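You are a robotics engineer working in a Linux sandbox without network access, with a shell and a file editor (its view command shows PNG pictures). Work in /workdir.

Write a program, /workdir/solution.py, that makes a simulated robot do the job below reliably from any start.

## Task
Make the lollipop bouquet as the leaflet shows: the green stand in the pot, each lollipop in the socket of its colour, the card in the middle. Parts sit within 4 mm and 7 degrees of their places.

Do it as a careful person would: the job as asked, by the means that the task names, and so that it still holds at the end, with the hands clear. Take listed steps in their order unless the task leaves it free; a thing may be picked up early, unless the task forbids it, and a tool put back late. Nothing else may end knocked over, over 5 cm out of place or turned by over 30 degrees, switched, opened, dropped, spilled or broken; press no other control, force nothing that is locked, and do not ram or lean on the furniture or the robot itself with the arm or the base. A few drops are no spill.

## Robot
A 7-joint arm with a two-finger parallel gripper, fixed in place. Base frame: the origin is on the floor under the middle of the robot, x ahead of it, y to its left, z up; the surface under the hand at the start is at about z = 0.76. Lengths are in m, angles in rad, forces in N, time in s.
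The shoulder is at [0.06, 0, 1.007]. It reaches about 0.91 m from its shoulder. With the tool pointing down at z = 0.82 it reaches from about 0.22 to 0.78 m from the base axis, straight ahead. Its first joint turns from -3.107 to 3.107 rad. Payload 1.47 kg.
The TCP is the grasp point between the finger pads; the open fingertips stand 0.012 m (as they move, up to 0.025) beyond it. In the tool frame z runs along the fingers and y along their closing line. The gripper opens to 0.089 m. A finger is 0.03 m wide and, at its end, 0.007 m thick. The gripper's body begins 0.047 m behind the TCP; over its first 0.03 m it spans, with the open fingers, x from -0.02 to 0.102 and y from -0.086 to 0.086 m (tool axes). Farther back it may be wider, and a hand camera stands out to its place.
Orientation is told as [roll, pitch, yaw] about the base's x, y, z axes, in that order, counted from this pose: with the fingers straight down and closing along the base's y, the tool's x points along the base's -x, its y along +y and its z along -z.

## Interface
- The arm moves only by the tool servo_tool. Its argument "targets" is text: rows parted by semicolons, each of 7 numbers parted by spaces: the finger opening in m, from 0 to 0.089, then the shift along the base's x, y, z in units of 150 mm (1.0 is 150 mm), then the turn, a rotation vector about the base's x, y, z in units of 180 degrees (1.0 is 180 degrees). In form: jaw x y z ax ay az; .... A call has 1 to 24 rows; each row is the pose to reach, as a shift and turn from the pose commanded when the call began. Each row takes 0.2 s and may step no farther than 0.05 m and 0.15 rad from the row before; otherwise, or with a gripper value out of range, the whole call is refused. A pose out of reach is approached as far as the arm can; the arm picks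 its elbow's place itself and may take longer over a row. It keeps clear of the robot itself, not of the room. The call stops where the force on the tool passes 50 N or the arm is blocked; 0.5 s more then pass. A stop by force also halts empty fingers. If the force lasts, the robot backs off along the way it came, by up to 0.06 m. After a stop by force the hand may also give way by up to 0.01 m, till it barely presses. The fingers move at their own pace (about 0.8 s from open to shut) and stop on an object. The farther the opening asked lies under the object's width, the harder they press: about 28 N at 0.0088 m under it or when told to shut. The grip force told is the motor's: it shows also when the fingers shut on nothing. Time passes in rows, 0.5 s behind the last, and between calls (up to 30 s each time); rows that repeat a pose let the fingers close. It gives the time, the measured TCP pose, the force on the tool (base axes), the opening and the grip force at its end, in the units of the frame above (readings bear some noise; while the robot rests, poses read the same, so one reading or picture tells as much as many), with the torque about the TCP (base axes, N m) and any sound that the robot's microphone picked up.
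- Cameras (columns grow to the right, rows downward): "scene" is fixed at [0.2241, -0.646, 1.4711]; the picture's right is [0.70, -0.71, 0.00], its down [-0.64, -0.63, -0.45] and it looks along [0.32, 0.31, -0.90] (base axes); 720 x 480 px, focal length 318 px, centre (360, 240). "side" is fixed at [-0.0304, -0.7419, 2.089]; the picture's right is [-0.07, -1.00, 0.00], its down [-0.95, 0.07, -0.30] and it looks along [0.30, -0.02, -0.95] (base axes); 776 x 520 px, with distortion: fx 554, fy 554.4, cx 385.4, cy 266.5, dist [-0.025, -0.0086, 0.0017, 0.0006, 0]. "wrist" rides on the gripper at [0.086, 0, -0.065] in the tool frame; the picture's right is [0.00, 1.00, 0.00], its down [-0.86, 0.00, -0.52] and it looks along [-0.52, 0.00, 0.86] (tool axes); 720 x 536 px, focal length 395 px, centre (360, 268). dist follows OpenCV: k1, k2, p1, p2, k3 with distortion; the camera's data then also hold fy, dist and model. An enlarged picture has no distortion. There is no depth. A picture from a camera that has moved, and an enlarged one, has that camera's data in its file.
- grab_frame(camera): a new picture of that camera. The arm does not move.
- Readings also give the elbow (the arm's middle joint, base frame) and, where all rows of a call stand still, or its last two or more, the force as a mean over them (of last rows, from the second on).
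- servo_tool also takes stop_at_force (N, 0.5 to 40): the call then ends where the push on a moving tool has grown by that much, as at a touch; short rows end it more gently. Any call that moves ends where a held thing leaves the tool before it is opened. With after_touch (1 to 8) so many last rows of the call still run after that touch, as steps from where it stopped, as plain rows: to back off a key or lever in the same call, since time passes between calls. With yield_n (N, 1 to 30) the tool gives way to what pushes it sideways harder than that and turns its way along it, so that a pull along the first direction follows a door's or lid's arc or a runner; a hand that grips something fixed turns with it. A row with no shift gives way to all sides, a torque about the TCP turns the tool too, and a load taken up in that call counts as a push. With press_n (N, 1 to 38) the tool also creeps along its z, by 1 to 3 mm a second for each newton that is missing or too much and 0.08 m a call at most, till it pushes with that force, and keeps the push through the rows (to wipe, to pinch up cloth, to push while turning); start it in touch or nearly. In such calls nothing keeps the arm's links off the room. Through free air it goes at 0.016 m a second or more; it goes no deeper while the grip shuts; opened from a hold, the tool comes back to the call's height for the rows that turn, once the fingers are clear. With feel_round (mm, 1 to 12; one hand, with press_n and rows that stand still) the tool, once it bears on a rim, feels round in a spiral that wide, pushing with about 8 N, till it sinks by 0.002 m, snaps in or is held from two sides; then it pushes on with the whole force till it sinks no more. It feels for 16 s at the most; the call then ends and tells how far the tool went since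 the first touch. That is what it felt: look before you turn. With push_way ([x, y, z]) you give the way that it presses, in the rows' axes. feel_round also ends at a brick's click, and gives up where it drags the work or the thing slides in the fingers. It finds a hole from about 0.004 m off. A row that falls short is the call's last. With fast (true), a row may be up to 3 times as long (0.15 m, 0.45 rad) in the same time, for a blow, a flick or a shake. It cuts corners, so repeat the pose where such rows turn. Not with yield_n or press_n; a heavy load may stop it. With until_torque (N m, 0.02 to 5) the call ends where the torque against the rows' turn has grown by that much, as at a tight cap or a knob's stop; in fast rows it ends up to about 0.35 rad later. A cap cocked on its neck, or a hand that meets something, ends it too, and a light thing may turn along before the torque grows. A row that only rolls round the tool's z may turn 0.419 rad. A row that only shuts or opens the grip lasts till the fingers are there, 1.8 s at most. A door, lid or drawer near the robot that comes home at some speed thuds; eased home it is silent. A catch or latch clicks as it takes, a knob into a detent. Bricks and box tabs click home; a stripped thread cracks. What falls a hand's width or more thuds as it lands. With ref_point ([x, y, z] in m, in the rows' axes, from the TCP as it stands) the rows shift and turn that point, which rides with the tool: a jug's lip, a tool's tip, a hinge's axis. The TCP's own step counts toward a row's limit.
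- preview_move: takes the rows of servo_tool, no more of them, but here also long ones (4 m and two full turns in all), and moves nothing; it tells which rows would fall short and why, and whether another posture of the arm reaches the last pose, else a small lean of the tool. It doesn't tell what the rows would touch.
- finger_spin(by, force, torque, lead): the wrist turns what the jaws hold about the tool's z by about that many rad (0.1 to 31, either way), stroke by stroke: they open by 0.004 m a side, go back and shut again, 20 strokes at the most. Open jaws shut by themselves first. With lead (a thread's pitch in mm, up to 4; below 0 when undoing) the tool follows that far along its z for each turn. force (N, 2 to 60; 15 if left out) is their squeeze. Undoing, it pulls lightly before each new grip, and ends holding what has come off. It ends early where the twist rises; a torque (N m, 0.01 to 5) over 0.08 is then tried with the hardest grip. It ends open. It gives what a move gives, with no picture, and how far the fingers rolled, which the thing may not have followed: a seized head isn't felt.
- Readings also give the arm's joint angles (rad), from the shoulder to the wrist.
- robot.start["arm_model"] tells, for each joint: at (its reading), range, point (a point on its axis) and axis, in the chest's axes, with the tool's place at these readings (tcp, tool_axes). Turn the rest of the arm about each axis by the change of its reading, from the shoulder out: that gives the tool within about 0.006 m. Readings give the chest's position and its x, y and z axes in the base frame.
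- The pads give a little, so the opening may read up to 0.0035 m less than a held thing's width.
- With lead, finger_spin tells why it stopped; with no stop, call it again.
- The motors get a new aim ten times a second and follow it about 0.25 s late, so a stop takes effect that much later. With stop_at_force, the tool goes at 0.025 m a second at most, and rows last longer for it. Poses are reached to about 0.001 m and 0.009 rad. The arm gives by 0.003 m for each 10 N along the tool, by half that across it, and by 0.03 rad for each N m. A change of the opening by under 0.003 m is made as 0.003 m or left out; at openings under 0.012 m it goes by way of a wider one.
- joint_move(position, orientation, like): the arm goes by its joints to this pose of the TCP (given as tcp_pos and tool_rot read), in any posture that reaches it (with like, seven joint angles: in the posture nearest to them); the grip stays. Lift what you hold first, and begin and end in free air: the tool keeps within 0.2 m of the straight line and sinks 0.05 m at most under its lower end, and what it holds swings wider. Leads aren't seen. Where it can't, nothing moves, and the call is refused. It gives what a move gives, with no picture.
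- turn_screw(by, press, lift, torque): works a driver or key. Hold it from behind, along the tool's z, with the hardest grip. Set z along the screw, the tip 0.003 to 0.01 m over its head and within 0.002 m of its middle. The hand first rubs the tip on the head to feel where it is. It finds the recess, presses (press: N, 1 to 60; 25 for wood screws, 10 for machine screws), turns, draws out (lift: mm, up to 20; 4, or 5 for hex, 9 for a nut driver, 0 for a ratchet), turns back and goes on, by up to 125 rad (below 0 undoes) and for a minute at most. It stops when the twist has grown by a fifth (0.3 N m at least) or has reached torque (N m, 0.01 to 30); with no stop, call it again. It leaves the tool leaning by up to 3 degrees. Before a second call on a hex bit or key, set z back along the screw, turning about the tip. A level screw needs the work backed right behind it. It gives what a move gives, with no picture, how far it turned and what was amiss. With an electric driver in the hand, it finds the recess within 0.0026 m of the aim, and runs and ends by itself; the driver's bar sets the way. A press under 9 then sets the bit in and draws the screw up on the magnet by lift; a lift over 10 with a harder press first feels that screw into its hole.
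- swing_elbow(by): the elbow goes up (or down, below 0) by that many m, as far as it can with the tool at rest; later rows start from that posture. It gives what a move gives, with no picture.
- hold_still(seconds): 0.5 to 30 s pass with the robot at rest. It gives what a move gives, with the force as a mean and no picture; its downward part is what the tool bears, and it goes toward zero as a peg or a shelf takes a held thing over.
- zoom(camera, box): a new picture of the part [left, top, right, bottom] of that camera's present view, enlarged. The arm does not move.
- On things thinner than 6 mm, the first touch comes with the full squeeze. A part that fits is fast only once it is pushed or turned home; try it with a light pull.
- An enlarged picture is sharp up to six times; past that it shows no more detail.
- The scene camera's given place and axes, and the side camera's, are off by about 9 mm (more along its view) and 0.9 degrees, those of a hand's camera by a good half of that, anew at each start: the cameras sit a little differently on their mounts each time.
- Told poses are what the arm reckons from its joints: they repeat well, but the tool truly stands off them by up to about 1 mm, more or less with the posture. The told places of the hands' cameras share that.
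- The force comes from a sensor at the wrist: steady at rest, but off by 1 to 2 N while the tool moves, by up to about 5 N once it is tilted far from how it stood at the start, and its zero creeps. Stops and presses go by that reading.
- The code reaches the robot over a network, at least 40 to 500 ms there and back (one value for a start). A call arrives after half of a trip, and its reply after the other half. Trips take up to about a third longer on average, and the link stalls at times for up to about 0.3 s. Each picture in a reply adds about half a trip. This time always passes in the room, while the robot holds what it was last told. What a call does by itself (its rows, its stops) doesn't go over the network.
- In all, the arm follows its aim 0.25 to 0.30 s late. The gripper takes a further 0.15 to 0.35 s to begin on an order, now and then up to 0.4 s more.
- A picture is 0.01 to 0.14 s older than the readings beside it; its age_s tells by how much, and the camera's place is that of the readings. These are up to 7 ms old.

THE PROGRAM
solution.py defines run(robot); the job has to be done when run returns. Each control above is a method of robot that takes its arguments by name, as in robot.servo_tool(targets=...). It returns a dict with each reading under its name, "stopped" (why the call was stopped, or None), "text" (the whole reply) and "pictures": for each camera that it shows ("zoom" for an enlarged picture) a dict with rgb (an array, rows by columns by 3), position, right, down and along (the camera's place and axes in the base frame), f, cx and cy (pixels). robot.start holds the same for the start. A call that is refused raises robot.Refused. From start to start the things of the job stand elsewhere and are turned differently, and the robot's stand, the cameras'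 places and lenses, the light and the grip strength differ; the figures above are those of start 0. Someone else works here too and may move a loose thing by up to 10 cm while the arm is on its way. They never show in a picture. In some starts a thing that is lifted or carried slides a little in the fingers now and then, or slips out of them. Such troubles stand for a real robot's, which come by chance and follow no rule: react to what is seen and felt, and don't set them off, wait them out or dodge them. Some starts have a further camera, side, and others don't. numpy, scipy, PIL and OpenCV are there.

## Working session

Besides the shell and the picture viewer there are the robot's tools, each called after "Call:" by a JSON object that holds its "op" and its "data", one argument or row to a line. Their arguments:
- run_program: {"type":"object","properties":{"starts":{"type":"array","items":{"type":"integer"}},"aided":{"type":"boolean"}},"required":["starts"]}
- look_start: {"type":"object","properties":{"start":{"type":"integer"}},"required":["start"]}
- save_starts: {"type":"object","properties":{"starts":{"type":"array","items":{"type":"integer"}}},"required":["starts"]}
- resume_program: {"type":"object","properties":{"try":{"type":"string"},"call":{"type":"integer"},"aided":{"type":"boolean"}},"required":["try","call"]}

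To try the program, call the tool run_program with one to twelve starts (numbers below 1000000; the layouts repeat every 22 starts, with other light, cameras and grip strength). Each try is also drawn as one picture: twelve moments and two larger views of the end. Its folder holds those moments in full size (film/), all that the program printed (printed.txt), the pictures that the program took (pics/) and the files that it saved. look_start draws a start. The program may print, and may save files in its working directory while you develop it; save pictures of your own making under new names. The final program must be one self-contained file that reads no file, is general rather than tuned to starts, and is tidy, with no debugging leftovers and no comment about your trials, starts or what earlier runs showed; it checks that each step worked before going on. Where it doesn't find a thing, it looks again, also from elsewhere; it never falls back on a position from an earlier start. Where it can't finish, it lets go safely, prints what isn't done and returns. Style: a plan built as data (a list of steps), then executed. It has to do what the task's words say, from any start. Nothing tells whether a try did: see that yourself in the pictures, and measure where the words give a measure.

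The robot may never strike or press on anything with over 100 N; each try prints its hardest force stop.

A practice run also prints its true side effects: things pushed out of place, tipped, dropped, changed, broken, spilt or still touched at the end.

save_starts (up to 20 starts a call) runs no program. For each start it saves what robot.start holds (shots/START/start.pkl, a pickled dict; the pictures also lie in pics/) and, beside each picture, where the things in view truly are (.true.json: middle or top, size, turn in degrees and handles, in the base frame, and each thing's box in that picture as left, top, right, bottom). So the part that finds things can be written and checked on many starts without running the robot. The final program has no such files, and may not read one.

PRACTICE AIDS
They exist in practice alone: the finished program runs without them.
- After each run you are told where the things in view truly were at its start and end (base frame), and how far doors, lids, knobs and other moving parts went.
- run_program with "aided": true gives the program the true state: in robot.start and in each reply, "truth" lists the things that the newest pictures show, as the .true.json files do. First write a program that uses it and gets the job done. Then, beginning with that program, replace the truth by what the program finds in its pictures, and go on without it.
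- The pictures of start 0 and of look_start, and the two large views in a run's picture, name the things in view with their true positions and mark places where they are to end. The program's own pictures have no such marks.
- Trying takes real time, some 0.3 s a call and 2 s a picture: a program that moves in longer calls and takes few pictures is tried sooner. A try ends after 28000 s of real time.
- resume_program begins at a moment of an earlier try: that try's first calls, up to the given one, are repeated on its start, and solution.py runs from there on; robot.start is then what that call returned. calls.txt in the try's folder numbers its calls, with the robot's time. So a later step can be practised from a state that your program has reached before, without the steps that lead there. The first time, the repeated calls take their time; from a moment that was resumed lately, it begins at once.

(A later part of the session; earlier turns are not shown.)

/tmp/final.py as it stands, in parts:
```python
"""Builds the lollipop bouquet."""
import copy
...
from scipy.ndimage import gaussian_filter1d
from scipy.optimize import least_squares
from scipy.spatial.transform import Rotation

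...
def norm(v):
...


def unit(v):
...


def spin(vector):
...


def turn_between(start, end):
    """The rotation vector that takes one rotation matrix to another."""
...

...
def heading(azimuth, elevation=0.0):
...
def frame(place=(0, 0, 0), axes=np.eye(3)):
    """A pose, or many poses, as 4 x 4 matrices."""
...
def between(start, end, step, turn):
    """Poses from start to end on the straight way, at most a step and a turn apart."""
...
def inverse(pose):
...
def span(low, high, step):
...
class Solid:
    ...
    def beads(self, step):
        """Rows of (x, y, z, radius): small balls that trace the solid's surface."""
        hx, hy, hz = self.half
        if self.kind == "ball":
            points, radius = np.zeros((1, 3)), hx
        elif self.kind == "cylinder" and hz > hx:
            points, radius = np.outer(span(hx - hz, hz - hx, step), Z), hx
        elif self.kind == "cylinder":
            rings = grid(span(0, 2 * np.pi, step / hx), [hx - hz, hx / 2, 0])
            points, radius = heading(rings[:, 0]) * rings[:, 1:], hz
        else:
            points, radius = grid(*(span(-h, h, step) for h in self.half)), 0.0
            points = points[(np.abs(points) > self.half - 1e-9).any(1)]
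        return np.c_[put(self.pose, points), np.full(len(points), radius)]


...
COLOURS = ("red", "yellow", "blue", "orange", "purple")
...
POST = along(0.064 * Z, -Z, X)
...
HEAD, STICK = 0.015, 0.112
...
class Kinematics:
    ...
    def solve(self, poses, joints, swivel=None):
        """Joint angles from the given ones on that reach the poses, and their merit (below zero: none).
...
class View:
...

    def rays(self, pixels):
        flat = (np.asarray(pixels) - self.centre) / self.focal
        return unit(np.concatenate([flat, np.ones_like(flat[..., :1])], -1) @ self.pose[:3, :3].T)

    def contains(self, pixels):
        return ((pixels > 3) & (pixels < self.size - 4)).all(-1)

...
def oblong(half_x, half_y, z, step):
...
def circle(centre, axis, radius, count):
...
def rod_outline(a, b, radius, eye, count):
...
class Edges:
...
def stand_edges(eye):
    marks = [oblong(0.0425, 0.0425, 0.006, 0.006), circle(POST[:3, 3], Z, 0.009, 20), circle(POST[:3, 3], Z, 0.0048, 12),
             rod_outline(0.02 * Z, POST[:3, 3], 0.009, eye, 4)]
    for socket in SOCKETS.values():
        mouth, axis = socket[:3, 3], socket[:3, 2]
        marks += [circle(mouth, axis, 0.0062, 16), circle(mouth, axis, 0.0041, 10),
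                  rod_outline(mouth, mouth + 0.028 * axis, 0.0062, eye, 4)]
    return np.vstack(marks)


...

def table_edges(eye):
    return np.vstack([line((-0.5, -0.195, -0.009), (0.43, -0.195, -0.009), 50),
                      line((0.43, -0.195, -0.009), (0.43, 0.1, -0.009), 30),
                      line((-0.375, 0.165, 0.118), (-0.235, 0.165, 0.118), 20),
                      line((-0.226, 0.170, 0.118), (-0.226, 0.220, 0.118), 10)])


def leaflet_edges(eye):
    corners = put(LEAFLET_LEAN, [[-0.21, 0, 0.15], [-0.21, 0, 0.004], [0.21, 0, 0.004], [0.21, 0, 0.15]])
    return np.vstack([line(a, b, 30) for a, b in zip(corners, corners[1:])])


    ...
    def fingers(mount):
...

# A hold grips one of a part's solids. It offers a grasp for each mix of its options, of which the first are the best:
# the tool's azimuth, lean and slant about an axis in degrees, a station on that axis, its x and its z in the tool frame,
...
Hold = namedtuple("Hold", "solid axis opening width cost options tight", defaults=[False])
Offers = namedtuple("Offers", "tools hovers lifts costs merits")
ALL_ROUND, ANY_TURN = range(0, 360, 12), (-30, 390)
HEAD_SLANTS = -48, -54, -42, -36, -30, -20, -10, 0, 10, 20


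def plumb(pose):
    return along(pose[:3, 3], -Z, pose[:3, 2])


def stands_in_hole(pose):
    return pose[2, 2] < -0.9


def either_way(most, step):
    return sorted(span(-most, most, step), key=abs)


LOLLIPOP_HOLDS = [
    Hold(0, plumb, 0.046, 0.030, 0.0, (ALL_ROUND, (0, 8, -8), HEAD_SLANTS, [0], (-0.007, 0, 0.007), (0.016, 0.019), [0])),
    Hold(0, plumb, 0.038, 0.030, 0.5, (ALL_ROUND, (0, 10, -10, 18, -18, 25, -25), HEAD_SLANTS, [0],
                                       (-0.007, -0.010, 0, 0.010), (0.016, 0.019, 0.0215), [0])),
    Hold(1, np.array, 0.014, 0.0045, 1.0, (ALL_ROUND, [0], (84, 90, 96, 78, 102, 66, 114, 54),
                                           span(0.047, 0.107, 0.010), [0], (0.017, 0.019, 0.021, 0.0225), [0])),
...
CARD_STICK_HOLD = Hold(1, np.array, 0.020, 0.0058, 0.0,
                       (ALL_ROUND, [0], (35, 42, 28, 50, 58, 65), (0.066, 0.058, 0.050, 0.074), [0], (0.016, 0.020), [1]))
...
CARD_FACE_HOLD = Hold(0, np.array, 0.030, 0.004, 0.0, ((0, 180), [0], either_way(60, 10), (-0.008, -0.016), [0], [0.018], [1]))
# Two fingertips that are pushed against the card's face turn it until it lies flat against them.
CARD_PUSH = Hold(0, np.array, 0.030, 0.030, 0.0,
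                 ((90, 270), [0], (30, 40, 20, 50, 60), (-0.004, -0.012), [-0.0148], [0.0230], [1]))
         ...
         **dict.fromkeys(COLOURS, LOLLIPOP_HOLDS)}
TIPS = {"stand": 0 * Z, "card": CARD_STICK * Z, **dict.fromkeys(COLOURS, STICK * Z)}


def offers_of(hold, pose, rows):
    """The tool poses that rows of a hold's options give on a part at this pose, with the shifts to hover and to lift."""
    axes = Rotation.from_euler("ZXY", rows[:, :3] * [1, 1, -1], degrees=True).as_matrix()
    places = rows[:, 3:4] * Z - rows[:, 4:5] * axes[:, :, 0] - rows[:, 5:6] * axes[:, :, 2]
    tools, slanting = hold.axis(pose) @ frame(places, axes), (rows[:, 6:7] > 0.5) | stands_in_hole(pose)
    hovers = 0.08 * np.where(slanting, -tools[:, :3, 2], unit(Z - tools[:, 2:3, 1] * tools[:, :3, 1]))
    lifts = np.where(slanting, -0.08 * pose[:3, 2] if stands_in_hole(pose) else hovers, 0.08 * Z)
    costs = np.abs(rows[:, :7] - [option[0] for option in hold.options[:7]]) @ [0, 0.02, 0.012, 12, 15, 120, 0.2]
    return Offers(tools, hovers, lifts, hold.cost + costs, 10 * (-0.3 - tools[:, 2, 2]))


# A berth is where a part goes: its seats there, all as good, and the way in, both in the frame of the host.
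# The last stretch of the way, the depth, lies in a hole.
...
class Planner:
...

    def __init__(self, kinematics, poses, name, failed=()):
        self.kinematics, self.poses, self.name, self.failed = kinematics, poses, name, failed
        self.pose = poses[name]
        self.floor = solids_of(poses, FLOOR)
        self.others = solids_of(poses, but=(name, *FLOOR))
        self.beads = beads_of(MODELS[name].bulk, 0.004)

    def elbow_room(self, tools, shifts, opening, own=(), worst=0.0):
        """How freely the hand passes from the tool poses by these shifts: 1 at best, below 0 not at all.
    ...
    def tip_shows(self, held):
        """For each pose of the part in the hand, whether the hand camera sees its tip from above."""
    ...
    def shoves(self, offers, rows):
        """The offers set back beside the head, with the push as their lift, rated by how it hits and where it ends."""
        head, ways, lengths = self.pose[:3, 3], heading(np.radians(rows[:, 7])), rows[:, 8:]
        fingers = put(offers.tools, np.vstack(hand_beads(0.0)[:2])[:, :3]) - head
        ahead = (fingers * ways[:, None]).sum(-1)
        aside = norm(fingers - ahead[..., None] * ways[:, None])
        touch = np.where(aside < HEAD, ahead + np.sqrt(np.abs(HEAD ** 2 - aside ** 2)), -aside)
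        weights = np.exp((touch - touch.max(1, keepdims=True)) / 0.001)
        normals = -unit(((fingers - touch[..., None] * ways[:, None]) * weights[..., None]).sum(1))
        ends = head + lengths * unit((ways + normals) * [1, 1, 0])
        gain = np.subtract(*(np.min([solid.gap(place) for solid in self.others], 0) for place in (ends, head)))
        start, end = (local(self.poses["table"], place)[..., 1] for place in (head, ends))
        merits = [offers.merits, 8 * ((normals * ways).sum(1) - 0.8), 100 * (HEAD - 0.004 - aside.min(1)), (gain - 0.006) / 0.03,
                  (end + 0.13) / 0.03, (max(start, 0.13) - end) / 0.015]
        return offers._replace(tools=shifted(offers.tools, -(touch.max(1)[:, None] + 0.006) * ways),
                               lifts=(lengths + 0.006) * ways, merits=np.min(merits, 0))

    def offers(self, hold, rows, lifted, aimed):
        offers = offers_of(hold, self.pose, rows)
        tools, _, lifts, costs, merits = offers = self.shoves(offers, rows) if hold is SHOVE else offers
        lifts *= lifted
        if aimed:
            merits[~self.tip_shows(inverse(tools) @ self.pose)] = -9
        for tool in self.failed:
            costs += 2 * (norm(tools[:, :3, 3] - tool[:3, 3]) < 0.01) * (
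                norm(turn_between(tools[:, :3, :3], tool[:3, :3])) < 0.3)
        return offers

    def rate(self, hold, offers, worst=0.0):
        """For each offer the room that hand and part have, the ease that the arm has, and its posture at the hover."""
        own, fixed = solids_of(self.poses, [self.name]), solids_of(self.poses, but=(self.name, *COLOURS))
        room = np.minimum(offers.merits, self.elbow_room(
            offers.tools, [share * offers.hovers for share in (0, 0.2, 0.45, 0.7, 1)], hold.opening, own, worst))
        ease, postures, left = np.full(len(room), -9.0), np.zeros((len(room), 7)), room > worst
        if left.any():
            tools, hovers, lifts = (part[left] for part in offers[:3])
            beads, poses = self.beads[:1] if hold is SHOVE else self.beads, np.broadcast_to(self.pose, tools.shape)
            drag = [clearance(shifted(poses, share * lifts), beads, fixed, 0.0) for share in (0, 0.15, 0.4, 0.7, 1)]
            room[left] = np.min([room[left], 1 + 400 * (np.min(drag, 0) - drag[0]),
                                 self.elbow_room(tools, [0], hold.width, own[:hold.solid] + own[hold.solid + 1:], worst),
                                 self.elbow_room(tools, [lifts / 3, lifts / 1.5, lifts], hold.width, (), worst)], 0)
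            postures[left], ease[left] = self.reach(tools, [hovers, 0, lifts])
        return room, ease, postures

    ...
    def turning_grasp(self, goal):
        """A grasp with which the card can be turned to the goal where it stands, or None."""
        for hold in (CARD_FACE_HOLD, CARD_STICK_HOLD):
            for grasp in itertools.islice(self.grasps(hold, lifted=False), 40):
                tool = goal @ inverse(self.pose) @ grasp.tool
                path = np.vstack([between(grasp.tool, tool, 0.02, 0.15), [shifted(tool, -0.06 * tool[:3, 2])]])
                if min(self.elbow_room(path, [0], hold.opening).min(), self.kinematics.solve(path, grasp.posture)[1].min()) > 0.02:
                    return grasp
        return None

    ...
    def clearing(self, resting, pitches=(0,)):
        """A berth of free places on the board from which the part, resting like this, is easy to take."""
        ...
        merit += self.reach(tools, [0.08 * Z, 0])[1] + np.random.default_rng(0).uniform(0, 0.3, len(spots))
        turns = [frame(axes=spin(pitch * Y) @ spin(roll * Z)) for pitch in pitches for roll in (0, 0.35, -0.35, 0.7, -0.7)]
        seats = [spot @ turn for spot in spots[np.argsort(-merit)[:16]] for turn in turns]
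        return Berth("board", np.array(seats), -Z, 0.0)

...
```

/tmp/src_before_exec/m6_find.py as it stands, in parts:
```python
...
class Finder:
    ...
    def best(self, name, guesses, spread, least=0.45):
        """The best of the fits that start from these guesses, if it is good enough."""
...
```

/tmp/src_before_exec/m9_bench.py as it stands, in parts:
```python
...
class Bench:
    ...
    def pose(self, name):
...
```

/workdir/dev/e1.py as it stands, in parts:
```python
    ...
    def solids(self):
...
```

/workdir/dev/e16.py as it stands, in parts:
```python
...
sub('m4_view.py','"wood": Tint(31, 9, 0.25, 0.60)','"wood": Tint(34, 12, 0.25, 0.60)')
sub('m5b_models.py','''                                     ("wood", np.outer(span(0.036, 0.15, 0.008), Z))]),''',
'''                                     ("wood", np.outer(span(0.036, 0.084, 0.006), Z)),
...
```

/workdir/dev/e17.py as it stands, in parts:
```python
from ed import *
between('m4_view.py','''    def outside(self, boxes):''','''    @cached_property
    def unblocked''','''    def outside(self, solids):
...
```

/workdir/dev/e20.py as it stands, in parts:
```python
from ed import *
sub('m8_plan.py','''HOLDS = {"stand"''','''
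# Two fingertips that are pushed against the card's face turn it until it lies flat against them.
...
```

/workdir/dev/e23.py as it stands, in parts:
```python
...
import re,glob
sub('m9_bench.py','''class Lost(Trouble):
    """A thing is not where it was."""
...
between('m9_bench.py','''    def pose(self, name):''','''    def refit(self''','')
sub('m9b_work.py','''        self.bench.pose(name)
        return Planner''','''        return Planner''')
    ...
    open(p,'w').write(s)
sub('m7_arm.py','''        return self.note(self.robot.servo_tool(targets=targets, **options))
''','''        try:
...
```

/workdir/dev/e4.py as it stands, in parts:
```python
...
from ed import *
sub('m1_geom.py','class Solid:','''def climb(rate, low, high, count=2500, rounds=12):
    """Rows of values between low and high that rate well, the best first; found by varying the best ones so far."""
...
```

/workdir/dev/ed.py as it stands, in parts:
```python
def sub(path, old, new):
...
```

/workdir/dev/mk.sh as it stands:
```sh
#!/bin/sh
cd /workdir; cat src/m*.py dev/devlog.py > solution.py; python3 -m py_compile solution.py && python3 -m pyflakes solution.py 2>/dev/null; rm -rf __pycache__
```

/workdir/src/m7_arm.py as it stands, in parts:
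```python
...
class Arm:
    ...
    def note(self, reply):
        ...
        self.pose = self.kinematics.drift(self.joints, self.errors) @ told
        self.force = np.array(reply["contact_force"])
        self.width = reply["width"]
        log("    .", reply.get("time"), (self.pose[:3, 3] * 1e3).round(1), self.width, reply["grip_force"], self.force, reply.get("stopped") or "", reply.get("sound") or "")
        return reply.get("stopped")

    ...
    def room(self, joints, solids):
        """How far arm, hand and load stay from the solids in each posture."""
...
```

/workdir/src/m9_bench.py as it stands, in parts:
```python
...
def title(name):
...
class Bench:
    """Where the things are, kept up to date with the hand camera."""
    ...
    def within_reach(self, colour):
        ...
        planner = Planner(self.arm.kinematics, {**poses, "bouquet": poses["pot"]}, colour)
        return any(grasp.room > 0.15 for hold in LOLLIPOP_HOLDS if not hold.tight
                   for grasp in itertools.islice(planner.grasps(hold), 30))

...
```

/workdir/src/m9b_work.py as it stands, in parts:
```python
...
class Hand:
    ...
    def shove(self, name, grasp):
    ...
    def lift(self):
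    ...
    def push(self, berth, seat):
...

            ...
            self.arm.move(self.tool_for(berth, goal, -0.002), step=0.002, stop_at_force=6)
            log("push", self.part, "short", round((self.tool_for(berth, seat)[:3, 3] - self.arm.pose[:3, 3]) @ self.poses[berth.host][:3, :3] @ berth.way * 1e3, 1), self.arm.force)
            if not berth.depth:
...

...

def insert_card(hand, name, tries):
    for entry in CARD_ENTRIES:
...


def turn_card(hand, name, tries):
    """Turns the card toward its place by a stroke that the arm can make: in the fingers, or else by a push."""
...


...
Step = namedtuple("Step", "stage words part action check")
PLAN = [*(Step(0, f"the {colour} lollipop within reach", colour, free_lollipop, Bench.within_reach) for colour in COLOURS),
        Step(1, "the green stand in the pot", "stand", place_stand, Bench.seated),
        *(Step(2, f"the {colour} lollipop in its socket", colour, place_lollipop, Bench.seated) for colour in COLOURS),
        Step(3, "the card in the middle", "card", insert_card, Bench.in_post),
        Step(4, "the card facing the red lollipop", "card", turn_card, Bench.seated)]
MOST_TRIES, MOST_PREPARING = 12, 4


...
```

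```bash
cd /workdir/dev && cat > e24.py <<'E'
from ed import *
sub('m0_head.py','''"""Builds the lollipop bouquet."""''','''"""Builds the lollipop bouquet: the stand into the pot, each lollipop into its socket, the card into the middle.

The hand camera tours the table, and models of the things are fitted to the edges in its pictures. For each part a
planner picks a grasp that suits both the taking and the placing. Hand and part are aimed by sight and set down by feel.
PLAN, at the end of the file, lists the steps; each is tried until its check holds. Lengths are in metres.
"""''')
sub('m0_head.py','from scipy.optimize import least_squares\n','')
sub('m1_geom.py','        hx, hy, hz = self.half\n','        hx, _, hz = self.half\n')
between('m4_view.py','''    def rays(self, pixels):''','''    def contains(''','')
sub('m7_arm.py','''        self.force = np.array(reply["contact_force"])
''','')
sub('m7_arm.py','reply["grip_force"], self.force,','reply["grip_force"], np.array(reply["contact_force"]),')
sub('m9b_work.py',', 1), self.arm.force)',', 1))')
sub('m5b_models.py','''    marks = [oblong(0.0425, 0.0425, 0.006, 0.006), circle(POST[:3, 3], Z, 0.009, 20), circle(POST[:3, 3], Z, 0.0048, 12),
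             rod_outline(0.02 * Z, POST[:3, 3], 0.009, eye, 4)]''','''    top = POST[:3, 3]
    marks = [oblong(0.0425, 0.0425, 0.006, 0.006), circle(top, Z, 0.009, 20), circle(top, Z, 0.0048, 12),
             rod_outline(0.02 * Z, top, 0.009, eye, 4)]''')
sub('m5b_models.py','def table_edges(eye):','def table_edges(_):')
sub('m5b_models.py','def leaflet_edges(eye):','def leaflet_edges(_):')
between('m8_plan.py','''# A hold grips one of a part's solids.''','''def plumb(pose):''','''# A hold grips one of a part's solids, which has this width, with the fingers this far open before. It offers a grasp
# for each mix of its options, of which the first are the best. A tight hold takes any values between its options.
Hold = namedtuple("Hold", "solid axis opening width options cost tight", defaults=[0.0, False])

# The tool's azimuth, lean and slant about the hold's axis in degrees; a station on that axis, and its x and z in the
# tool frame; whether the tool comes in endwise (1) or from above (0); the bearing and length of a shove.
Options = namedtuple("Options", "azimuth lean slant station x z endwise bearing length", defaults=[(0,)] * 9)
OPTION_COSTS = Options(0, 0.02, 0.012, 12, 15, 120, 0.2, 0, 0)
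ALL_ROUND, ANY_TURN = range(0, 360, 12), (-30, 390)
HEAD_SLANTS = -48, -54, -42, -36, -30, -20, -10, 0, 10, 20


''')
between('m8_plan.py','''LOLLIPOP_HOLDS = [''','''TIPS = {''','''HEAD_HOLD = Hold(0, plumb, opening=0.046, width=0.030, options=Options(
    ALL_ROUND, lean=(0, 8, -8), slant=HEAD_SLANTS, x=(-0.007, 0, 0.007), z=(0.016, 0.019)))
NARROW_HEAD_HOLD = HEAD_HOLD._replace(opening=0.038, cost=0.5, options=Options(
    ALL_ROUND, lean=(0, 10, -10, 18, -18, 25, -25), slant=HEAD_SLANTS, x=(-0.007, -0.010, 0, 0.010),
    z=(0.016, 0.019, 0.0215)))
TIGHT_HEAD_HOLD = HEAD_HOLD._replace(opening=0.036, cost=2.0, tight=True, options=Options(
    ANY_TURN, lean=(0, -36, 36), slant=(0, -68, 68), x=(0, -0.012, 0.012), z=(0.016, 0.022), endwise=(0, 1)))
STICK_HOLD = Hold(1, np.array, opening=0.014, width=0.0045, cost=1.0, options=Options(
    ALL_ROUND, slant=(84, 90, 96, 78, 102, 66, 114, 54), station=span(0.047, 0.107, 0.010),
    z=(0.017, 0.019, 0.021, 0.0225)))
TIGHT_STICK_HOLD = STICK_HOLD._replace(opening=0.010, cost=2.0, tight=True, options=Options(
    ANY_TURN, slant=(90, 30, 150), station=(0.038, 0.109), x=(0, -0.012, 0.012), z=(0.017, 0.023), endwise=(0, 1)))

POST_HOLD = Hold(1, lambda pose: pose @ POST, opening=0.036, width=0.018, options=Options(
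    ALL_ROUND, lean=(0, 10, -10), slant=either_way(32, 8), station=(0.011, 0.007), z=[0.015]))
TIGHT_POST_HOLD = POST_HOLD._replace(cost=1.0, tight=True, options=Options(
    ANY_TURN, lean=(0, -40, 40), slant=(0, -75, 75), station=(0.011, 0.005, 0.014), x=(0, -0.008, 0.008),
    z=(0.015, 0.020), endwise=(0, 1)))

CARD_HOLD = Hold(1, np.array, opening=0.020, width=0.0058, options=Options(
    ALL_ROUND, slant=(35, 42, 28, 50, 58, 65), station=(0.066, 0.058, 0.050, 0.074), z=(0.016, 0.020), endwise=[1]))
TIGHT_CARD_HOLD = CARD_HOLD._replace(opening=0.014, cost=1.0, tight=True, options=Options(
    ANY_TURN, slant=(90, 30, 150), station=(0.080, 0.047, 0.148), x=(0, -0.0135, 0.0135), z=(0.017, 0.0235),
    endwise=(0, 1)))
DISC_HOLD = Hold(0, np.array, opening=0.030, width=0.004, options=Options(
    (0, 180), slant=either_way(60, 10), station=(-0.008, -0.016), z=[0.018], endwise=[1]))

# A shove pushes a lollipop's head with the shut fingers.
SHOVE = Hold(0, plumb, opening=0.0, width=0.0, tight=True, options=Options(
    ANY_TURN, lean=(0, -45, 45), slant=(0, -68, 68), x=(0, -0.022, 0.022), z=(0.012, 0.032), endwise=(0, 1),
    bearing=ANY_TURN, length=(0.025, 0.08)))

# Two fingertips that are pushed against the card's face turn it until it lies flat against them.
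DISC_PUSH = Hold(0, np.array, opening=0.030, width=0.030, options=Options(
    (90, 270), slant=(30, 40, 20, 50, 60), station=(-0.004, -0.012), x=[-0.0148], z=[0.023], endwise=[1]))

HOLDS = {"stand": [POST_HOLD, TIGHT_POST_HOLD], "card": [CARD_HOLD, TIGHT_CARD_HOLD],
         **dict.fromkeys(COLOURS, [HEAD_HOLD, NARROW_HEAD_HOLD, STICK_HOLD, TIGHT_HEAD_HOLD, TIGHT_STICK_HOLD])}
''')
between('m8_plan.py','''def offers_of(hold, pose, rows):''','''# A berth is where''','''Offers = namedtuple("Offers", "tools hovers lifts costs merits")


def offers_of(hold, pose, rows):
    """The tool poses that rows of a hold's options give on a part at this pose, and the shifts to hover and to lift."""
    axes = Rotation.from_euler("ZXY", rows[:, :3] * [1, 1, -1], degrees=True).as_matrix()
    chosen = Options(*rows.T[..., None])
    places = chosen.station * Z - chosen.x * axes[:, :, 0] - chosen.z * axes[:, :, 2]
    tools, endwise = hold.axis(pose) @ frame(places, axes), (chosen.endwise > 0.5) | stands_in_hole(pose)
    hovers = 0.08 * np.where(endwise, -tools[:, :3, 2], unit(Z - tools[:, 2:3, 1] * tools[:, :3, 1]))
    lifts = np.where(endwise, -0.08 * pose[:3, 2] if stands_in_hole(pose) else hovers, 0.08 * Z)
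    costs = hold.cost + np.abs(rows - [option[0] for option in hold.options]) @ OPTION_COSTS
    return Offers(tools, hovers, lifts, costs, 10 * (-0.3 - tools[:, 2, 2]))


''')
sub('m8_plan.py','''dict.fromkeys(COLOURS, STICK * Z)}


Offers''','''dict.fromkeys(COLOURS, STICK * Z)}

Offers''')
sub('m8_plan.py','''        head, ways, lengths = self.pose[:3, 3], heading(np.radians(rows[:, 7])), rows[:, 8:]
''','''        chosen = Options(*rows.T)
        head, ways, lengths = self.pose[:3, 3], heading(np.radians(chosen.bearing)), chosen.length[:, None]
''')
sub('m8_plan.py','''        merits = [offers.merits, 8 * ((normals * ways).sum(1) - 0.8), 100 * (HEAD - 0.004 - aside.min(1)), (gain - 0.006) / 0.03,
                  (end + 0.13) / 0.03, (max(start, 0.13) - end) / 0.015]''','''        merits = [offers.merits, 8 * ((normals * ways).sum(1) - 0.8), 100 * (HEAD - 0.004 - aside.min(1)),
                  (gain - 0.006) / 0.03, (end + 0.13) / 0.03, (max(start, 0.13) - end) / 0.015]''')
between('m8_plan.py','''    def offers(self, hold, rows, lifted, aimed):''','''    def rate(self''','''    def offers(self, hold, rows, lifted, aimed):
        """The offers for these rows of options; those that were tried before cost more."""
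        offers = offers_of(hold, self.pose, rows)
        tools, hovers, lifts, costs, merits = self.shoves(offers, rows) if hold is SHOVE else offers
        if aimed:
            merits = np.where(self.tip_shows(inverse(tools) @ self.pose), merits, -9)
        for tool in self.tried:
            near = norm(tools[:, :3, 3] - tool[:3, 3]) < 0.01
            costs = costs + 2 * (near & (norm(turn_between(tools[:, :3, :3], tool[:3, :3])) < 0.3))
        return Offers(tools, hovers, lifts * lifted, costs, merits)

''')
sub('m8_plan.py','''name, failed=()):
        self.kinematics, self.poses, self.name, self.failed = kinematics, poses, name, failed''','''name, tried=()):
        self.kinematics, self.poses, self.name, self.tried = kinematics, poses, name, tried''')
sub('m8_plan.py','''            room[left] = np.min([room[left], 1 + 400 * (np.min(drag, 0) - drag[0]),
                                 self.elbow_room(tools, [0], hold.width, own[:hold.solid] + own[hold.solid + 1:], worst),
''','''            ungripped = own[:hold.solid] + own[hold.solid + 1:]
            room[left] = np.min([room[left], 1 + 400 * (np.min(drag, 0) - drag[0]),
                                 self.elbow_room(tools, [0], hold.width, ungripped, worst),
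''')
sub('m8_plan.py','(CARD_FACE_HOLD, CARD_STICK_HOLD)','(DISC_HOLD, CARD_HOLD)')
sub('m8_plan.py','''                if min(self.elbow_room(path, [0], hold.opening).min(), self.kinematics.solve(path, grasp.posture)[1].min()) > 0.02:
''','''                room, ease = self.elbow_room(path, [0], hold.opening), self.kinematics.solve(path, grasp.posture)[1]
                if np.min([room, ease]) > 0.02:
''')
sub('m8_plan.py','''        turns = [frame(axes=spin(pitch * Y) @ spin(roll * Z)) for pitch in pitches for roll in (0, 0.35, -0.35, 0.7, -0.7)]
''','''        turns = [frame(axes=spin(pitch * Y) @ spin(roll * Z)) for pitch in pitches for roll in either_way(0.7, 0.35)]
''')
p='/workdir/src/m8_plan.py'; s=open(p).read(); open(p,'w').write(s.replace('CARD_PUSH','DISC_PUSH'))
sub('m9_bench.py','for hold in LOLLIPOP_HOLDS if','for hold in HOLDS[colour] if')
sub('m9b_work.py','''PLAN = [*(Step(0, f"the {colour} lollipop within reach", colour, free_lollipop, Bench.within_reach) for colour in COLOURS),
        Step(1, "the green stand in the pot", "stand", place_stand, Bench.seated),
        *(Step(2, f"the {colour} lollipop in its socket", colour, place_lollipop, Bench.seated) for colour in COLOURS),
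        Step(3, "the card in the middle", "card", insert_card, Bench.in_post),
        Step(4, "the card facing the red lollipop", "card", turn_card, Bench.seated)]''','''PLAN = [
    *(Step(0, f"{title(colour)} within reach", colour, free_lollipop, Bench.within_reach) for colour in COLOURS),
    Step(1, "the green stand in the pot", "stand", place_stand, Bench.seated),
    *(Step(2, f"{title(colour)} in its socket", colour, place_lollipop, Bench.seated) for colour in COLOURS),
    Step(3, "the card in the middle", "card", insert_card, Bench.in_post),
    Step(4, "the card facing the red lollipop", "card", turn_card, Bench.seated),
]''')
sub('m9b_work.py','def insert_card(hand, name, tries):','def insert_card(hand, name, _tries):')
sub('m9b_work.py','def turn_card(hand, name, tries):','def turn_card(hand, name, _tries):')
E
python3 e24.py; cd ..; python3 dev/final.py /tmp/final.py; grep -n "rays(" dev/*.py | head -5; python3 dev/t25.py 023_start54; cat dev/tplan.py | head -30
```

```text
unused run
unused local insert_card _tries
unused local turn_card _tries
undefined set() 2004 lines
dev/e24.py:10:between('m4_view.py','''    def rays(self, pixels):''','''    def contains(''','')
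023_start54 0.73 -150:g1.2 -120:g1.2 -90:g0.6 -60:p0.6/0.5 -30:p0.6/1.0 8:g3.2 30:g3.2 60:g3.2 90:g3.2 120:g3.2 150:p0.6/1.0 180:p0.6/0.3
import sys; sys.path.insert(0,'/workdir/dev')
from lib import *
W=pickle.load(open('/workdir/dev/worlds.pkl','rb'))
def desc(g,pose):
    h=inverse(g.tool)@pose
    return f"h{g.hold.solid}/{g.hold.opening*1e3:.0f} phi{np.degrees(np.arctan2(h[0,2],h[2,2])):.0f} m{g.merit:.2f}"
def sim(s,P,kin,verbose=True):
    P=dict(P); P['gifts']=P['table']; out=[]; t0=time.time(); ok=True
    def do(name,berth,force=False):
        pl=Planner(kin,P,name)
        if pl.pinned_by() and not force: out.append(name+':pinned'); return False
        if berth is None: berth=pl.clearing()
        d=pl.choose(berth)
        if d is None: out.append(f'{name}>{berth.host}:none'); return False
        g=d.grasp
        out.append(f'{name}>{berth.host} {desc(g,P[name])} d{d.merit-g.merit:.2f}'); P[name]=P[berth.host]@d.seat; return True
    b=BERTHS['stand']; k=np.argmax((P['pot']@b.seats)[:,:3,1]@P['board'][:3,1]); b=b._replace(seats=b.seats[k:k+1])
    if not do('stand',b):
        near=min(COLOURS,key=lambda c:clearance(P[c],beads_of(LOLLIPOP),solids_of(P,['stand','pot']))[0])
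        ok&=do(near,None) and do('stand',b)
    todo=list(COLOURS)
    for rnd in range(4):
        for c in list(todo):
            if do(c,BERTHS[c],rnd>1) or (rnd and do(c,None,rnd>1) and do(c,BERTHS[c])): todo.remove(c)
    ok&=not todo
    ok&=do('card',BERTHS['card'])
    if verbose: print(s,ok,f'{time.time()-t0:.1f}s',' | '.join(out),flush=True)
    return ok,out
if __name__=='__main__':
  for s in [int(a) for a in sys.argv[1:]] or range(12):
```

```bash
cd /workdir && sh dev/mk.sh
```

```text
(no output)
```

Call:
{"op": "run_program", "data": {
  "starts": [66,91,49,52,76,73,75,67]
}}

```text
start 66: the program ran to its end; ended at 604 s after 292 calls; force stops 0; side effects: none; picture: runs/026_start66/film.png
truly, at the start (base frame, m): pink flower pot middle [0.416, -0.587, 0.802], turned -45.0 degrees; green stand middle [0.166, -0.605, 0.801], turned -89.0 degrees; red lollipop middle [0.333, -0.521, 0.778], turned -78.0 degrees; yellow lollipop middle [0.713, -0.273, 0.769], turned 78.0 degrees; blue lollipop middle [0.289, -0.457, 0.775], turned 57.0 degrees; orange lollipop middle [0.535, -0.2, 0.769], turned -118.0 degrees; purple lollipop middle [0.422, -0.38, 0.778], turned 168.0 degrees; round greeting card middle [0.273, -0.741, 0.867], turned -135.0 degrees; card holder middle [0.272, -0.739, 0.784], turned -135.0 degrees; grey work board middle [0.4, -0.527, 0.764], turned -135.0 degrees
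truly, at the end (base frame, m): pink flower pot middle [0.416, -0.587, 0.802], turned -45.0 degrees; green stand middle [0.416, -0.586, 0.851], turned -135.0 degrees; red lollipop middle [0.386, -0.556, 0.888], turned -52.0 degrees; yellow lollipop middle [0.378, -0.606, 0.888], turned 59.0 degrees; blue lollipop middle [0.423, -0.629, 0.888], turned -1.0 degrees; orange lollipop middle [0.459, -0.593, 0.888], turned -4.0 degrees; purple lollipop middle [0.436, -0.548, 0.888], turned 69.0 degrees; round greeting card middle [0.417, -0.587, 0.917], turned -135.0 degrees; grey work board middle [0.4, -0.527, 0.764], turned -135.0 degrees; leaflet middle [0.552, -0.757, 0.893], turned -135.0 degrees; lollipop holder middle [0.534, -0.392, 0.784], turned -135.0 degrees; card holder middle [0.272, -0.739, 0.784], turned -135.0 degrees
truly, parts that move: upper blank right front tab turns from 90 (shut) to 0 (open) degrees: -0 at the start, -0 to -0 on the way, -0 at the end; lower blank right front tab turns from 90 (shut) to 0 (open) degrees: -0 at the start, -0 to -0 on the way, -0 at the end; upper blank front wall turns from 90 (shut) to 0 (open) degrees: 0 at the start, 0 to 0 on the way, 0 at the end; lower blank front wall turns from 90 (shut) to 0 (open) degrees: 0 at the start, 0 to 0 on the way, 0 at the end; upper blank right wall turns from 90 (shut) to 0 (open) degrees: 0 at the start, 0 to 0 on the way, 0 at the end
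The bouquet is done.

start 91: the program ran to its end; ended at 493 s after 287 calls; force stops 0; side effects: none; picture: runs/026_start91/film.png
truly, at the start (base frame, m): pink flower pot middle [0.383, -0.535, 0.802], turned 58.0 degrees; green stand middle [0.156, -0.663, 0.801], turned -12.0 degrees; red lollipop middle [0.643, -0.424, 0.773], turned -7.0 degrees; yellow lollipop middle [0.622, -0.511, 0.78], turned 129.0 degrees; blue lollipop middle [0.587, -0.509, 0.777], turned 175.0 degrees; orange lollipop middle [0.357, -0.402, 0.777], turned -107.0 degrees; purple lollipop middle [0.465, -0.328, 0.778], turned -42.0 degrees; round greeting card middle [0.237, -0.776, 0.867], turned -135.0 degrees
truly, at the end (base frame, m): pink flower pot middle [0.383, -0.535, 0.802], turned 58.0 degrees; green stand middle [0.382, -0.535, 0.851], turned -122.0 degrees; red lollipop middle [0.346, -0.513, 0.888], turned -131.0 degrees; yellow lollipop middle [0.35, -0.564, 0.888], turned 146.0 degrees; blue lollipop middle [0.398, -0.575, 0.888], turned -21.0 degrees; orange lollipop middle [0.425, -0.532, 0.888], turned -56.0 degrees; purple lollipop middle [0.392, -0.494, 0.888], turned -83.0 degrees; round greeting card middle [0.382, -0.536, 0.917], turned -122.0 degrees; grey work board middle [0.364, -0.562, 0.764], turned -135.0 degrees; lollipop holder middle [0.499, -0.428, 0.784], turned -135.0 degrees; leaflet middle [0.518, -0.796, 0.893], turned -135.0 degrees
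truly, parts that move: upper blank right front tab turns from 90 (shut) to 0 (open) degrees: -0 at the start, -0 to -0 on the way, -0 at the end; lower blank right front tab turns from 90 (shut) to 0 (open) degrees: -0 at the start, -0 to -0 on the way, -0 at the end
The bouquet is done.

start 49: the program ran to its end; ended at 470 s after 274 calls; force stops 0; side effects: none; picture: runs/026_start49/film.png
truly, at the start (base frame, m): pink flower pot middle [0.254, -0.576, 0.802], turned 73.0 degrees; green stand middle [0.098, -0.707, 0.801], turned 161.0 degrees; red lollipop middle [0.532, -0.408, 0.778], turned -141.0 degrees; yellow lollipop middle [0.424, -0.35, 0.778], turned 111.0 degrees; blue lollipop middle [0.589, -0.496, 0.777], turned 137.0 degrees; orange lollipop middle [0.356, -0.503, 0.778], turned -126.0 degrees; purple lollipop middle [0.541, -0.519, 0.778], turned 153.0 degrees; round greeting card middle [0.196, -0.819, 0.867], turned -135.0 degrees; lollipop holder middle [0.456, -0.47, 0.784], turned -135.0 degrees; grey work board middle [0.322, -0.605, 0.764], turned -135.0 degrees
truly, at the end (base frame, m): pink flower pot middle [0.254, -0.576, 0.802], turned 73.0 degrees; green stand middle [0.253, -0.576, 0.851], turned -107.0 degrees; red lollipop middle [0.212, -0.563, 0.888], turned 95.0 degrees; yellow lollipop middle [0.229, -0.611, 0.888], turned 26.0 degrees; blue lollipop middle [0.28, -0.61, 0.888], turned 70.0 degrees; orange lollipop middle [0.294, -0.562, 0.888], turned 21.0 degrees; purple lollipop middle [0.252, -0.533, 0.888], turned 137.0 degrees; round greeting card middle [0.253, -0.576, 0.917], turned -107.0 degrees; grey work board middle [0.322, -0.605, 0.764], turned -135.0 degrees;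 lollipop holder middle [0.456, -0.47, 0.784], turned -135.0 degrees
truly, parts that move: upper blank right front tab turns from 90 (shut) to 0 (open) degrees: -0 at the start, -0 to -0 on the way, -0 at the end
The bouquet is done.

start 52: the program ran to its end; ended at 523 s after 305 calls; force stops 0; side effects: none; picture: runs/026_start52/film.png
truly, at the start (base frame, m): pink flower pot middle [0.4, -0.503, 0.802], turned -68.0 degrees; green stand middle [0.202, -0.583, 0.801], turned -6.0 degrees; red lollipop middle [0.661, -0.328, 0.774], turned 4.0 degrees; yellow lollipop middle [0.62, -0.273, 0.769], turned -148.0 degrees; blue lollipop middle [0.353, -0.599, 0.778], turned -137.0 degrees; orange lollipop middle [0.325, -0.366, 0.777], turned -111.0 degrees; purple lollipop middle [0.595, -0.413, 0.778], turned -26.0 degrees; round greeting card middle [0.237, -0.706, 0.867], turned -135.0 degrees; lollipop holder middle [0.499, -0.357, 0.784], turned -135.0 degrees
truly, at the end (base frame, m): pink flower pot middle [0.4, -0.504, 0.802], turned -68.0 degrees; green stand middle [0.401, -0.504, 0.851], turned -158.0 degrees; red lollipop middle [0.385, -0.464, 0.888], turned -1.0 degrees; yellow lollipop middle [0.358, -0.507, 0.888], turned -76.0 degrees; blue lollipop middle [0.39, -0.545, 0.888], turned -4.0 degrees; orange lollipop middle [0.437, -0.527, 0.888], turned -27.0 degrees; purple lollipop middle [0.434, -0.476, 0.888], turned -60.0 degrees; round greeting card middle [0.401, -0.504, 0.917], turned -157.0 degrees; grey work board middle [0.364, -0.491, 0.764], turned -135.0 degrees; lollipop holder middle [0.499, -0.357, 0.784], turned -135.0 degrees; leaflet middle [0.535, -0.694, 0.893], turned -135.0 degrees
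truly, parts that move: upper blank right front tab turns from 90 (shut) to 0 (open) degrees: -0 at the start, -0 to -0 on the way, -0 at the end; lower blank right front tab turns from 90 (shut) to 0 (open) degrees: -0 at the start, -0 to -0 on the way, -0 at the end
The bouquet is done.

start 76: the program ran to its end; ended at 696 s after 422 calls; force stops 0; side effects: none; picture: runs/026_start76/film.png
truly, at the start (base frame, m): pink flower pot middle [0.34, -0.641, 0.802], turned -35.0 degrees; green stand middle [0.35, -0.442, 0.801], turned -47.0 degrees; red lollipop middle [0.617, -0.421, 0.778], turned 145.0 degrees; yellow lollipop middle [0.311, -0.514, 0.781], turned -7.0 degrees; blue lollipop middle [0.515, -0.283, 0.778], turned -99.0 degrees; orange lollipop middle [0.416, -0.333, 0.775], turned 21.0 degrees; purple lollipop middle [0.436, -0.577, 0.778], turned -140.0 degrees; round greeting card middle [0.273, -0.741, 0.867], turned -135.0 degrees; grey work board middle [0.4, -0.527, 0.764], turned -135.0 degrees; lollipop holder middle [0.534, -0.392, 0.784], turned -135.0 degrees
truly, at the end (base frame, m): pink flower pot middle [0.34, -0.641, 0.802], turned -35.0 degrees; green stand middle [0.341, -0.641, 0.851], turned -125.0 degrees; red lollipop middle [0.306, -0.617, 0.888], turned 97.0 degrees; yellow lollipop middle [0.307, -0.668, 0.888], turned -57.0 degrees; blue lollipop middle [0.354, -0.682, 0.888], turned 43.0 degrees; orange lollipop middle [0.384, -0.64, 0.888], turned -44.0 degrees; purple lollipop middle [0.354, -0.6, 0.888], turned -28.0 degrees; round greeting card middle [0.34, -0.642, 0.917], turned -125.0 degrees; card holder middle [0.273, -0.739, 0.784], turned -135.0 degrees; grey work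 board middle [0.4, -0.527, 0.764], turned -135.0 degrees; leaflet middle [0.587, -0.726, 0.893], turned -135.0 degrees
truly, parts that move: upper blank right front tab turns from 90 (shut) to 0 (open) degrees: -0 at the start, -0 to -0 on the way, -0 at the end
Trouble with the green stand in the pot: the stand cannot be brought to its place as it is held.
Trouble with the green stand in the pot: the stand cannot be brought to its place as it is held.
Trouble with the green stand in the pot: the stand cannot be brought to its place as it is held.
The bouquet is done.

start 73: the program ran to its end; ended at 427 s after 232 calls; force stops 0; side effects: none; picture: runs/026_start73/film.png
truly, at the start (base frame, m): pink flower pot middle [0.239, -0.686, 0.802], turned 87.0 degrees; green stand middle [0.112, -0.574, 0.801], turned 11.0 degrees; red lollipop middle [0.264, -0.564, 0.778], turned 116.0 degrees; yellow lollipop middle [0.309, -0.347, 0.773], turned 89.0 degrees; blue lollipop middle [0.538, -0.499, 0.775], turned -129.0 degrees; orange lollipop middle [0.33, -0.456, 0.778], turned -176.0 degrees; purple lollipop middle [0.306, -0.279, 0.764], turned -79.0 degrees; round greeting card middle [0.167, -0.776, 0.867], turned -135.0 degrees; grey work board middle [0.294, -0.562, 0.764], turned -135.0 degrees
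truly, at the end (base frame, m): pink flower pot middle [0.239, -0.686, 0.802], turned 87.0 degrees; green stand middle [0.239, -0.685, 0.851], turned -93.0 degrees; red lollipop middle [0.196, -0.682, 0.888], turned 78.0 degrees; yellow lollipop middle [0.223, -0.725, 0.888], turned 169.0 degrees; blue lollipop middle [0.272, -0.713, 0.888], turned -18.0 degrees; orange lollipop middle [0.275, -0.662, 0.888], turned -105.0 degrees; purple lollipop middle [0.227, -0.644, 0.888], turned -49.0 degrees; round greeting card middle [0.239, -0.685, 0.917], turned -93.0 degrees; card holder middle [0.166, -0.775, 0.784], turned -135.0 degrees; leaflet middle [0.449, -0.788, 0.893], turned -135.0 degrees; grey work board middle [0.294, -0.562, 0.764], turned -135.0 degrees
The bouquet is done.

start 75: the program ran to its end; ended at 862 s after 438 calls; force stops 0; side effects: pop orange on the floor; picture: runs/026_start75/film.png
truly, at the start (base frame, m): pink flower pot middle [0.496, 0.197, 0.802], turned 146.0 degrees; green stand middle [0.656, 0.112, 0.801], turned -33.0 degrees; red lollipop middle [0.395, 0.121, 0.774], turned 70.0 degrees; yellow lollipop middle [0.378, 0.222, 0.788], turned -131.0 degrees; blue lollipop middle [0.526, 0.431, 0.794], turned 15.0 degrees; orange lollipop middle [0.331, 0.237, 0.778], turned 52.0 degrees; purple lollipop middle [0.338, 0.499, 0.769], turned -28.0 degrees; round greeting card middle [0.741, 0.061, 0.867], turned -45.0 degrees; gift with a red bow middle [0.497, 0.578, 0.859], turned -44.0 degrees; lollipop holder middle [0.392, 0.322, 0.784], turned -45.0 degrees
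truly, at the end (base frame, m): pink flower pot middle [0.497, 0.197, 0.802], turned 146.0 degrees; green stand middle [0.497, 0.197, 0.851], turned -34.0 degrees; red lollipop middle [0.473, 0.161, 0.888], turned -23.0 degrees; yellow lollipop middle [0.524, 0.163, 0.888], turned -103.0 degrees; blue lollipop middle [0.537, 0.211, 0.888], turned 128.0 degrees; orange lollipop middle [0.86, 0.278, 0.049], turned 57.0 degrees; purple lollipop middle [0.456, 0.208, 0.888], turned 147.0 degrees; round greeting card middle [0.741, 0.061, 0.867], turned -45.0 degrees; grey work board middle [0.527, 0.188, 0.764], turned -45.0 degrees; lollipop holder middle [0.392, 0.322, 0.784], turned -45.0 degrees; leaflet middle [0.753, 0.343, 0.893], turned -45.0 degrees
truly, parts that move: upper blank right front tab turns from 90 (shut) to 0 (open) degrees: -0 at the start, -0 to -0 on the way, -0 at the end; lower blank right front tab turns from 90 (shut) to 0 (open) degrees: -0 at the start, -0 to -0 on the way, -0 at the end; upper blank front wall turns from 90 (shut) to 0 (open) degrees: 0 at the start, 0 to 0 on the way, 0 at the end
Trouble with the green stand in the pot: the stand does not show in the fingers.
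Trouble with the orange lollipop in its socket: the orange lollipop left the fingers.
Trouble while looking around: the orange lollipop was not found.
Trouble with the orange lollipop in its socket: the orange lollipop was not found.
Trouble while looking around: the orange lollipop was not found.
Trouble with the orange lollipop in its socket: the orange lollipop was not found.
Trouble while looking around: the orange lollipop was not found.
Trouble with the orange lollipop in its socket: the orange lollipop was not found.
Trouble while looking around: the orange lollipop was not found.
Not done: the orange lollipop in its socket; the card in the middle; the card facing the red lollipop.

start 67: the program ran to its end; ended at 545 s after 294 calls; force stops 0; side effects: none; picture: runs/026_start67/film.png
truly, at the start (base frame, m): pink flower pot middle [0.362, -0.569, 0.802], turned 127.0 degrees; green stand middle [0.141, -0.674, 0.801], turned 106.0 degrees; red lollipop middle [0.522, -0.28, 0.774], turned 148.0 degrees; yellow lollipop middle [0.254, -0.529, 0.777], turned 31.0 degrees; blue lollipop middle [0.427, -0.47, 0.778], turned 41.0 degrees; orange lollipop middle [0.296, -0.468, 0.777], turned -147.0 degrees; purple lollipop middle [0.628, -0.407, 0.774], turned -45.0 degrees; round greeting card middle [0.247, -0.768, 0.867], turned -135.0 degrees; grey work board middle [0.373, -0.554, 0.764], turned -135.0 degrees; lollipop holder middle [0.508, -0.419, 0.784], turned -135.0 degrees
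truly, at the end (base frame, m): pink flower pot middle [0.362, -0.569, 0.802], turned 126.0 degrees; green stand middle [0.362, -0.569, 0.851], turned -144.0 degrees; red lollipop middle [0.337, -0.535, 0.888], turned 150.0 degrees; yellow lollipop middle [0.321, -0.583, 0.888], turned 119.0 degrees; blue lollipop middle [0.362, -0.612, 0.888], turned 150.0 degrees; orange lollipop middle [0.403, -0.582, 0.888], turned -21.0 degrees; purple lollipop middle [0.387, -0.534, 0.888], turned -73.0 degrees; round greeting card middle [0.362, -0.569, 0.917], turned -143.0 degrees; grey work board middle [0.373, -0.554, 0.764], turned -135.0 degrees; lollipop holder middle [0.508, -0.419, 0.784], turned -135.0 degrees; leaflet middle [0.545, -0.746, 0.893], turned -135.0 degrees; card holder middle [0.246, -0.766, 0.784], turned -135.0 degrees
The bouquet is done.
```

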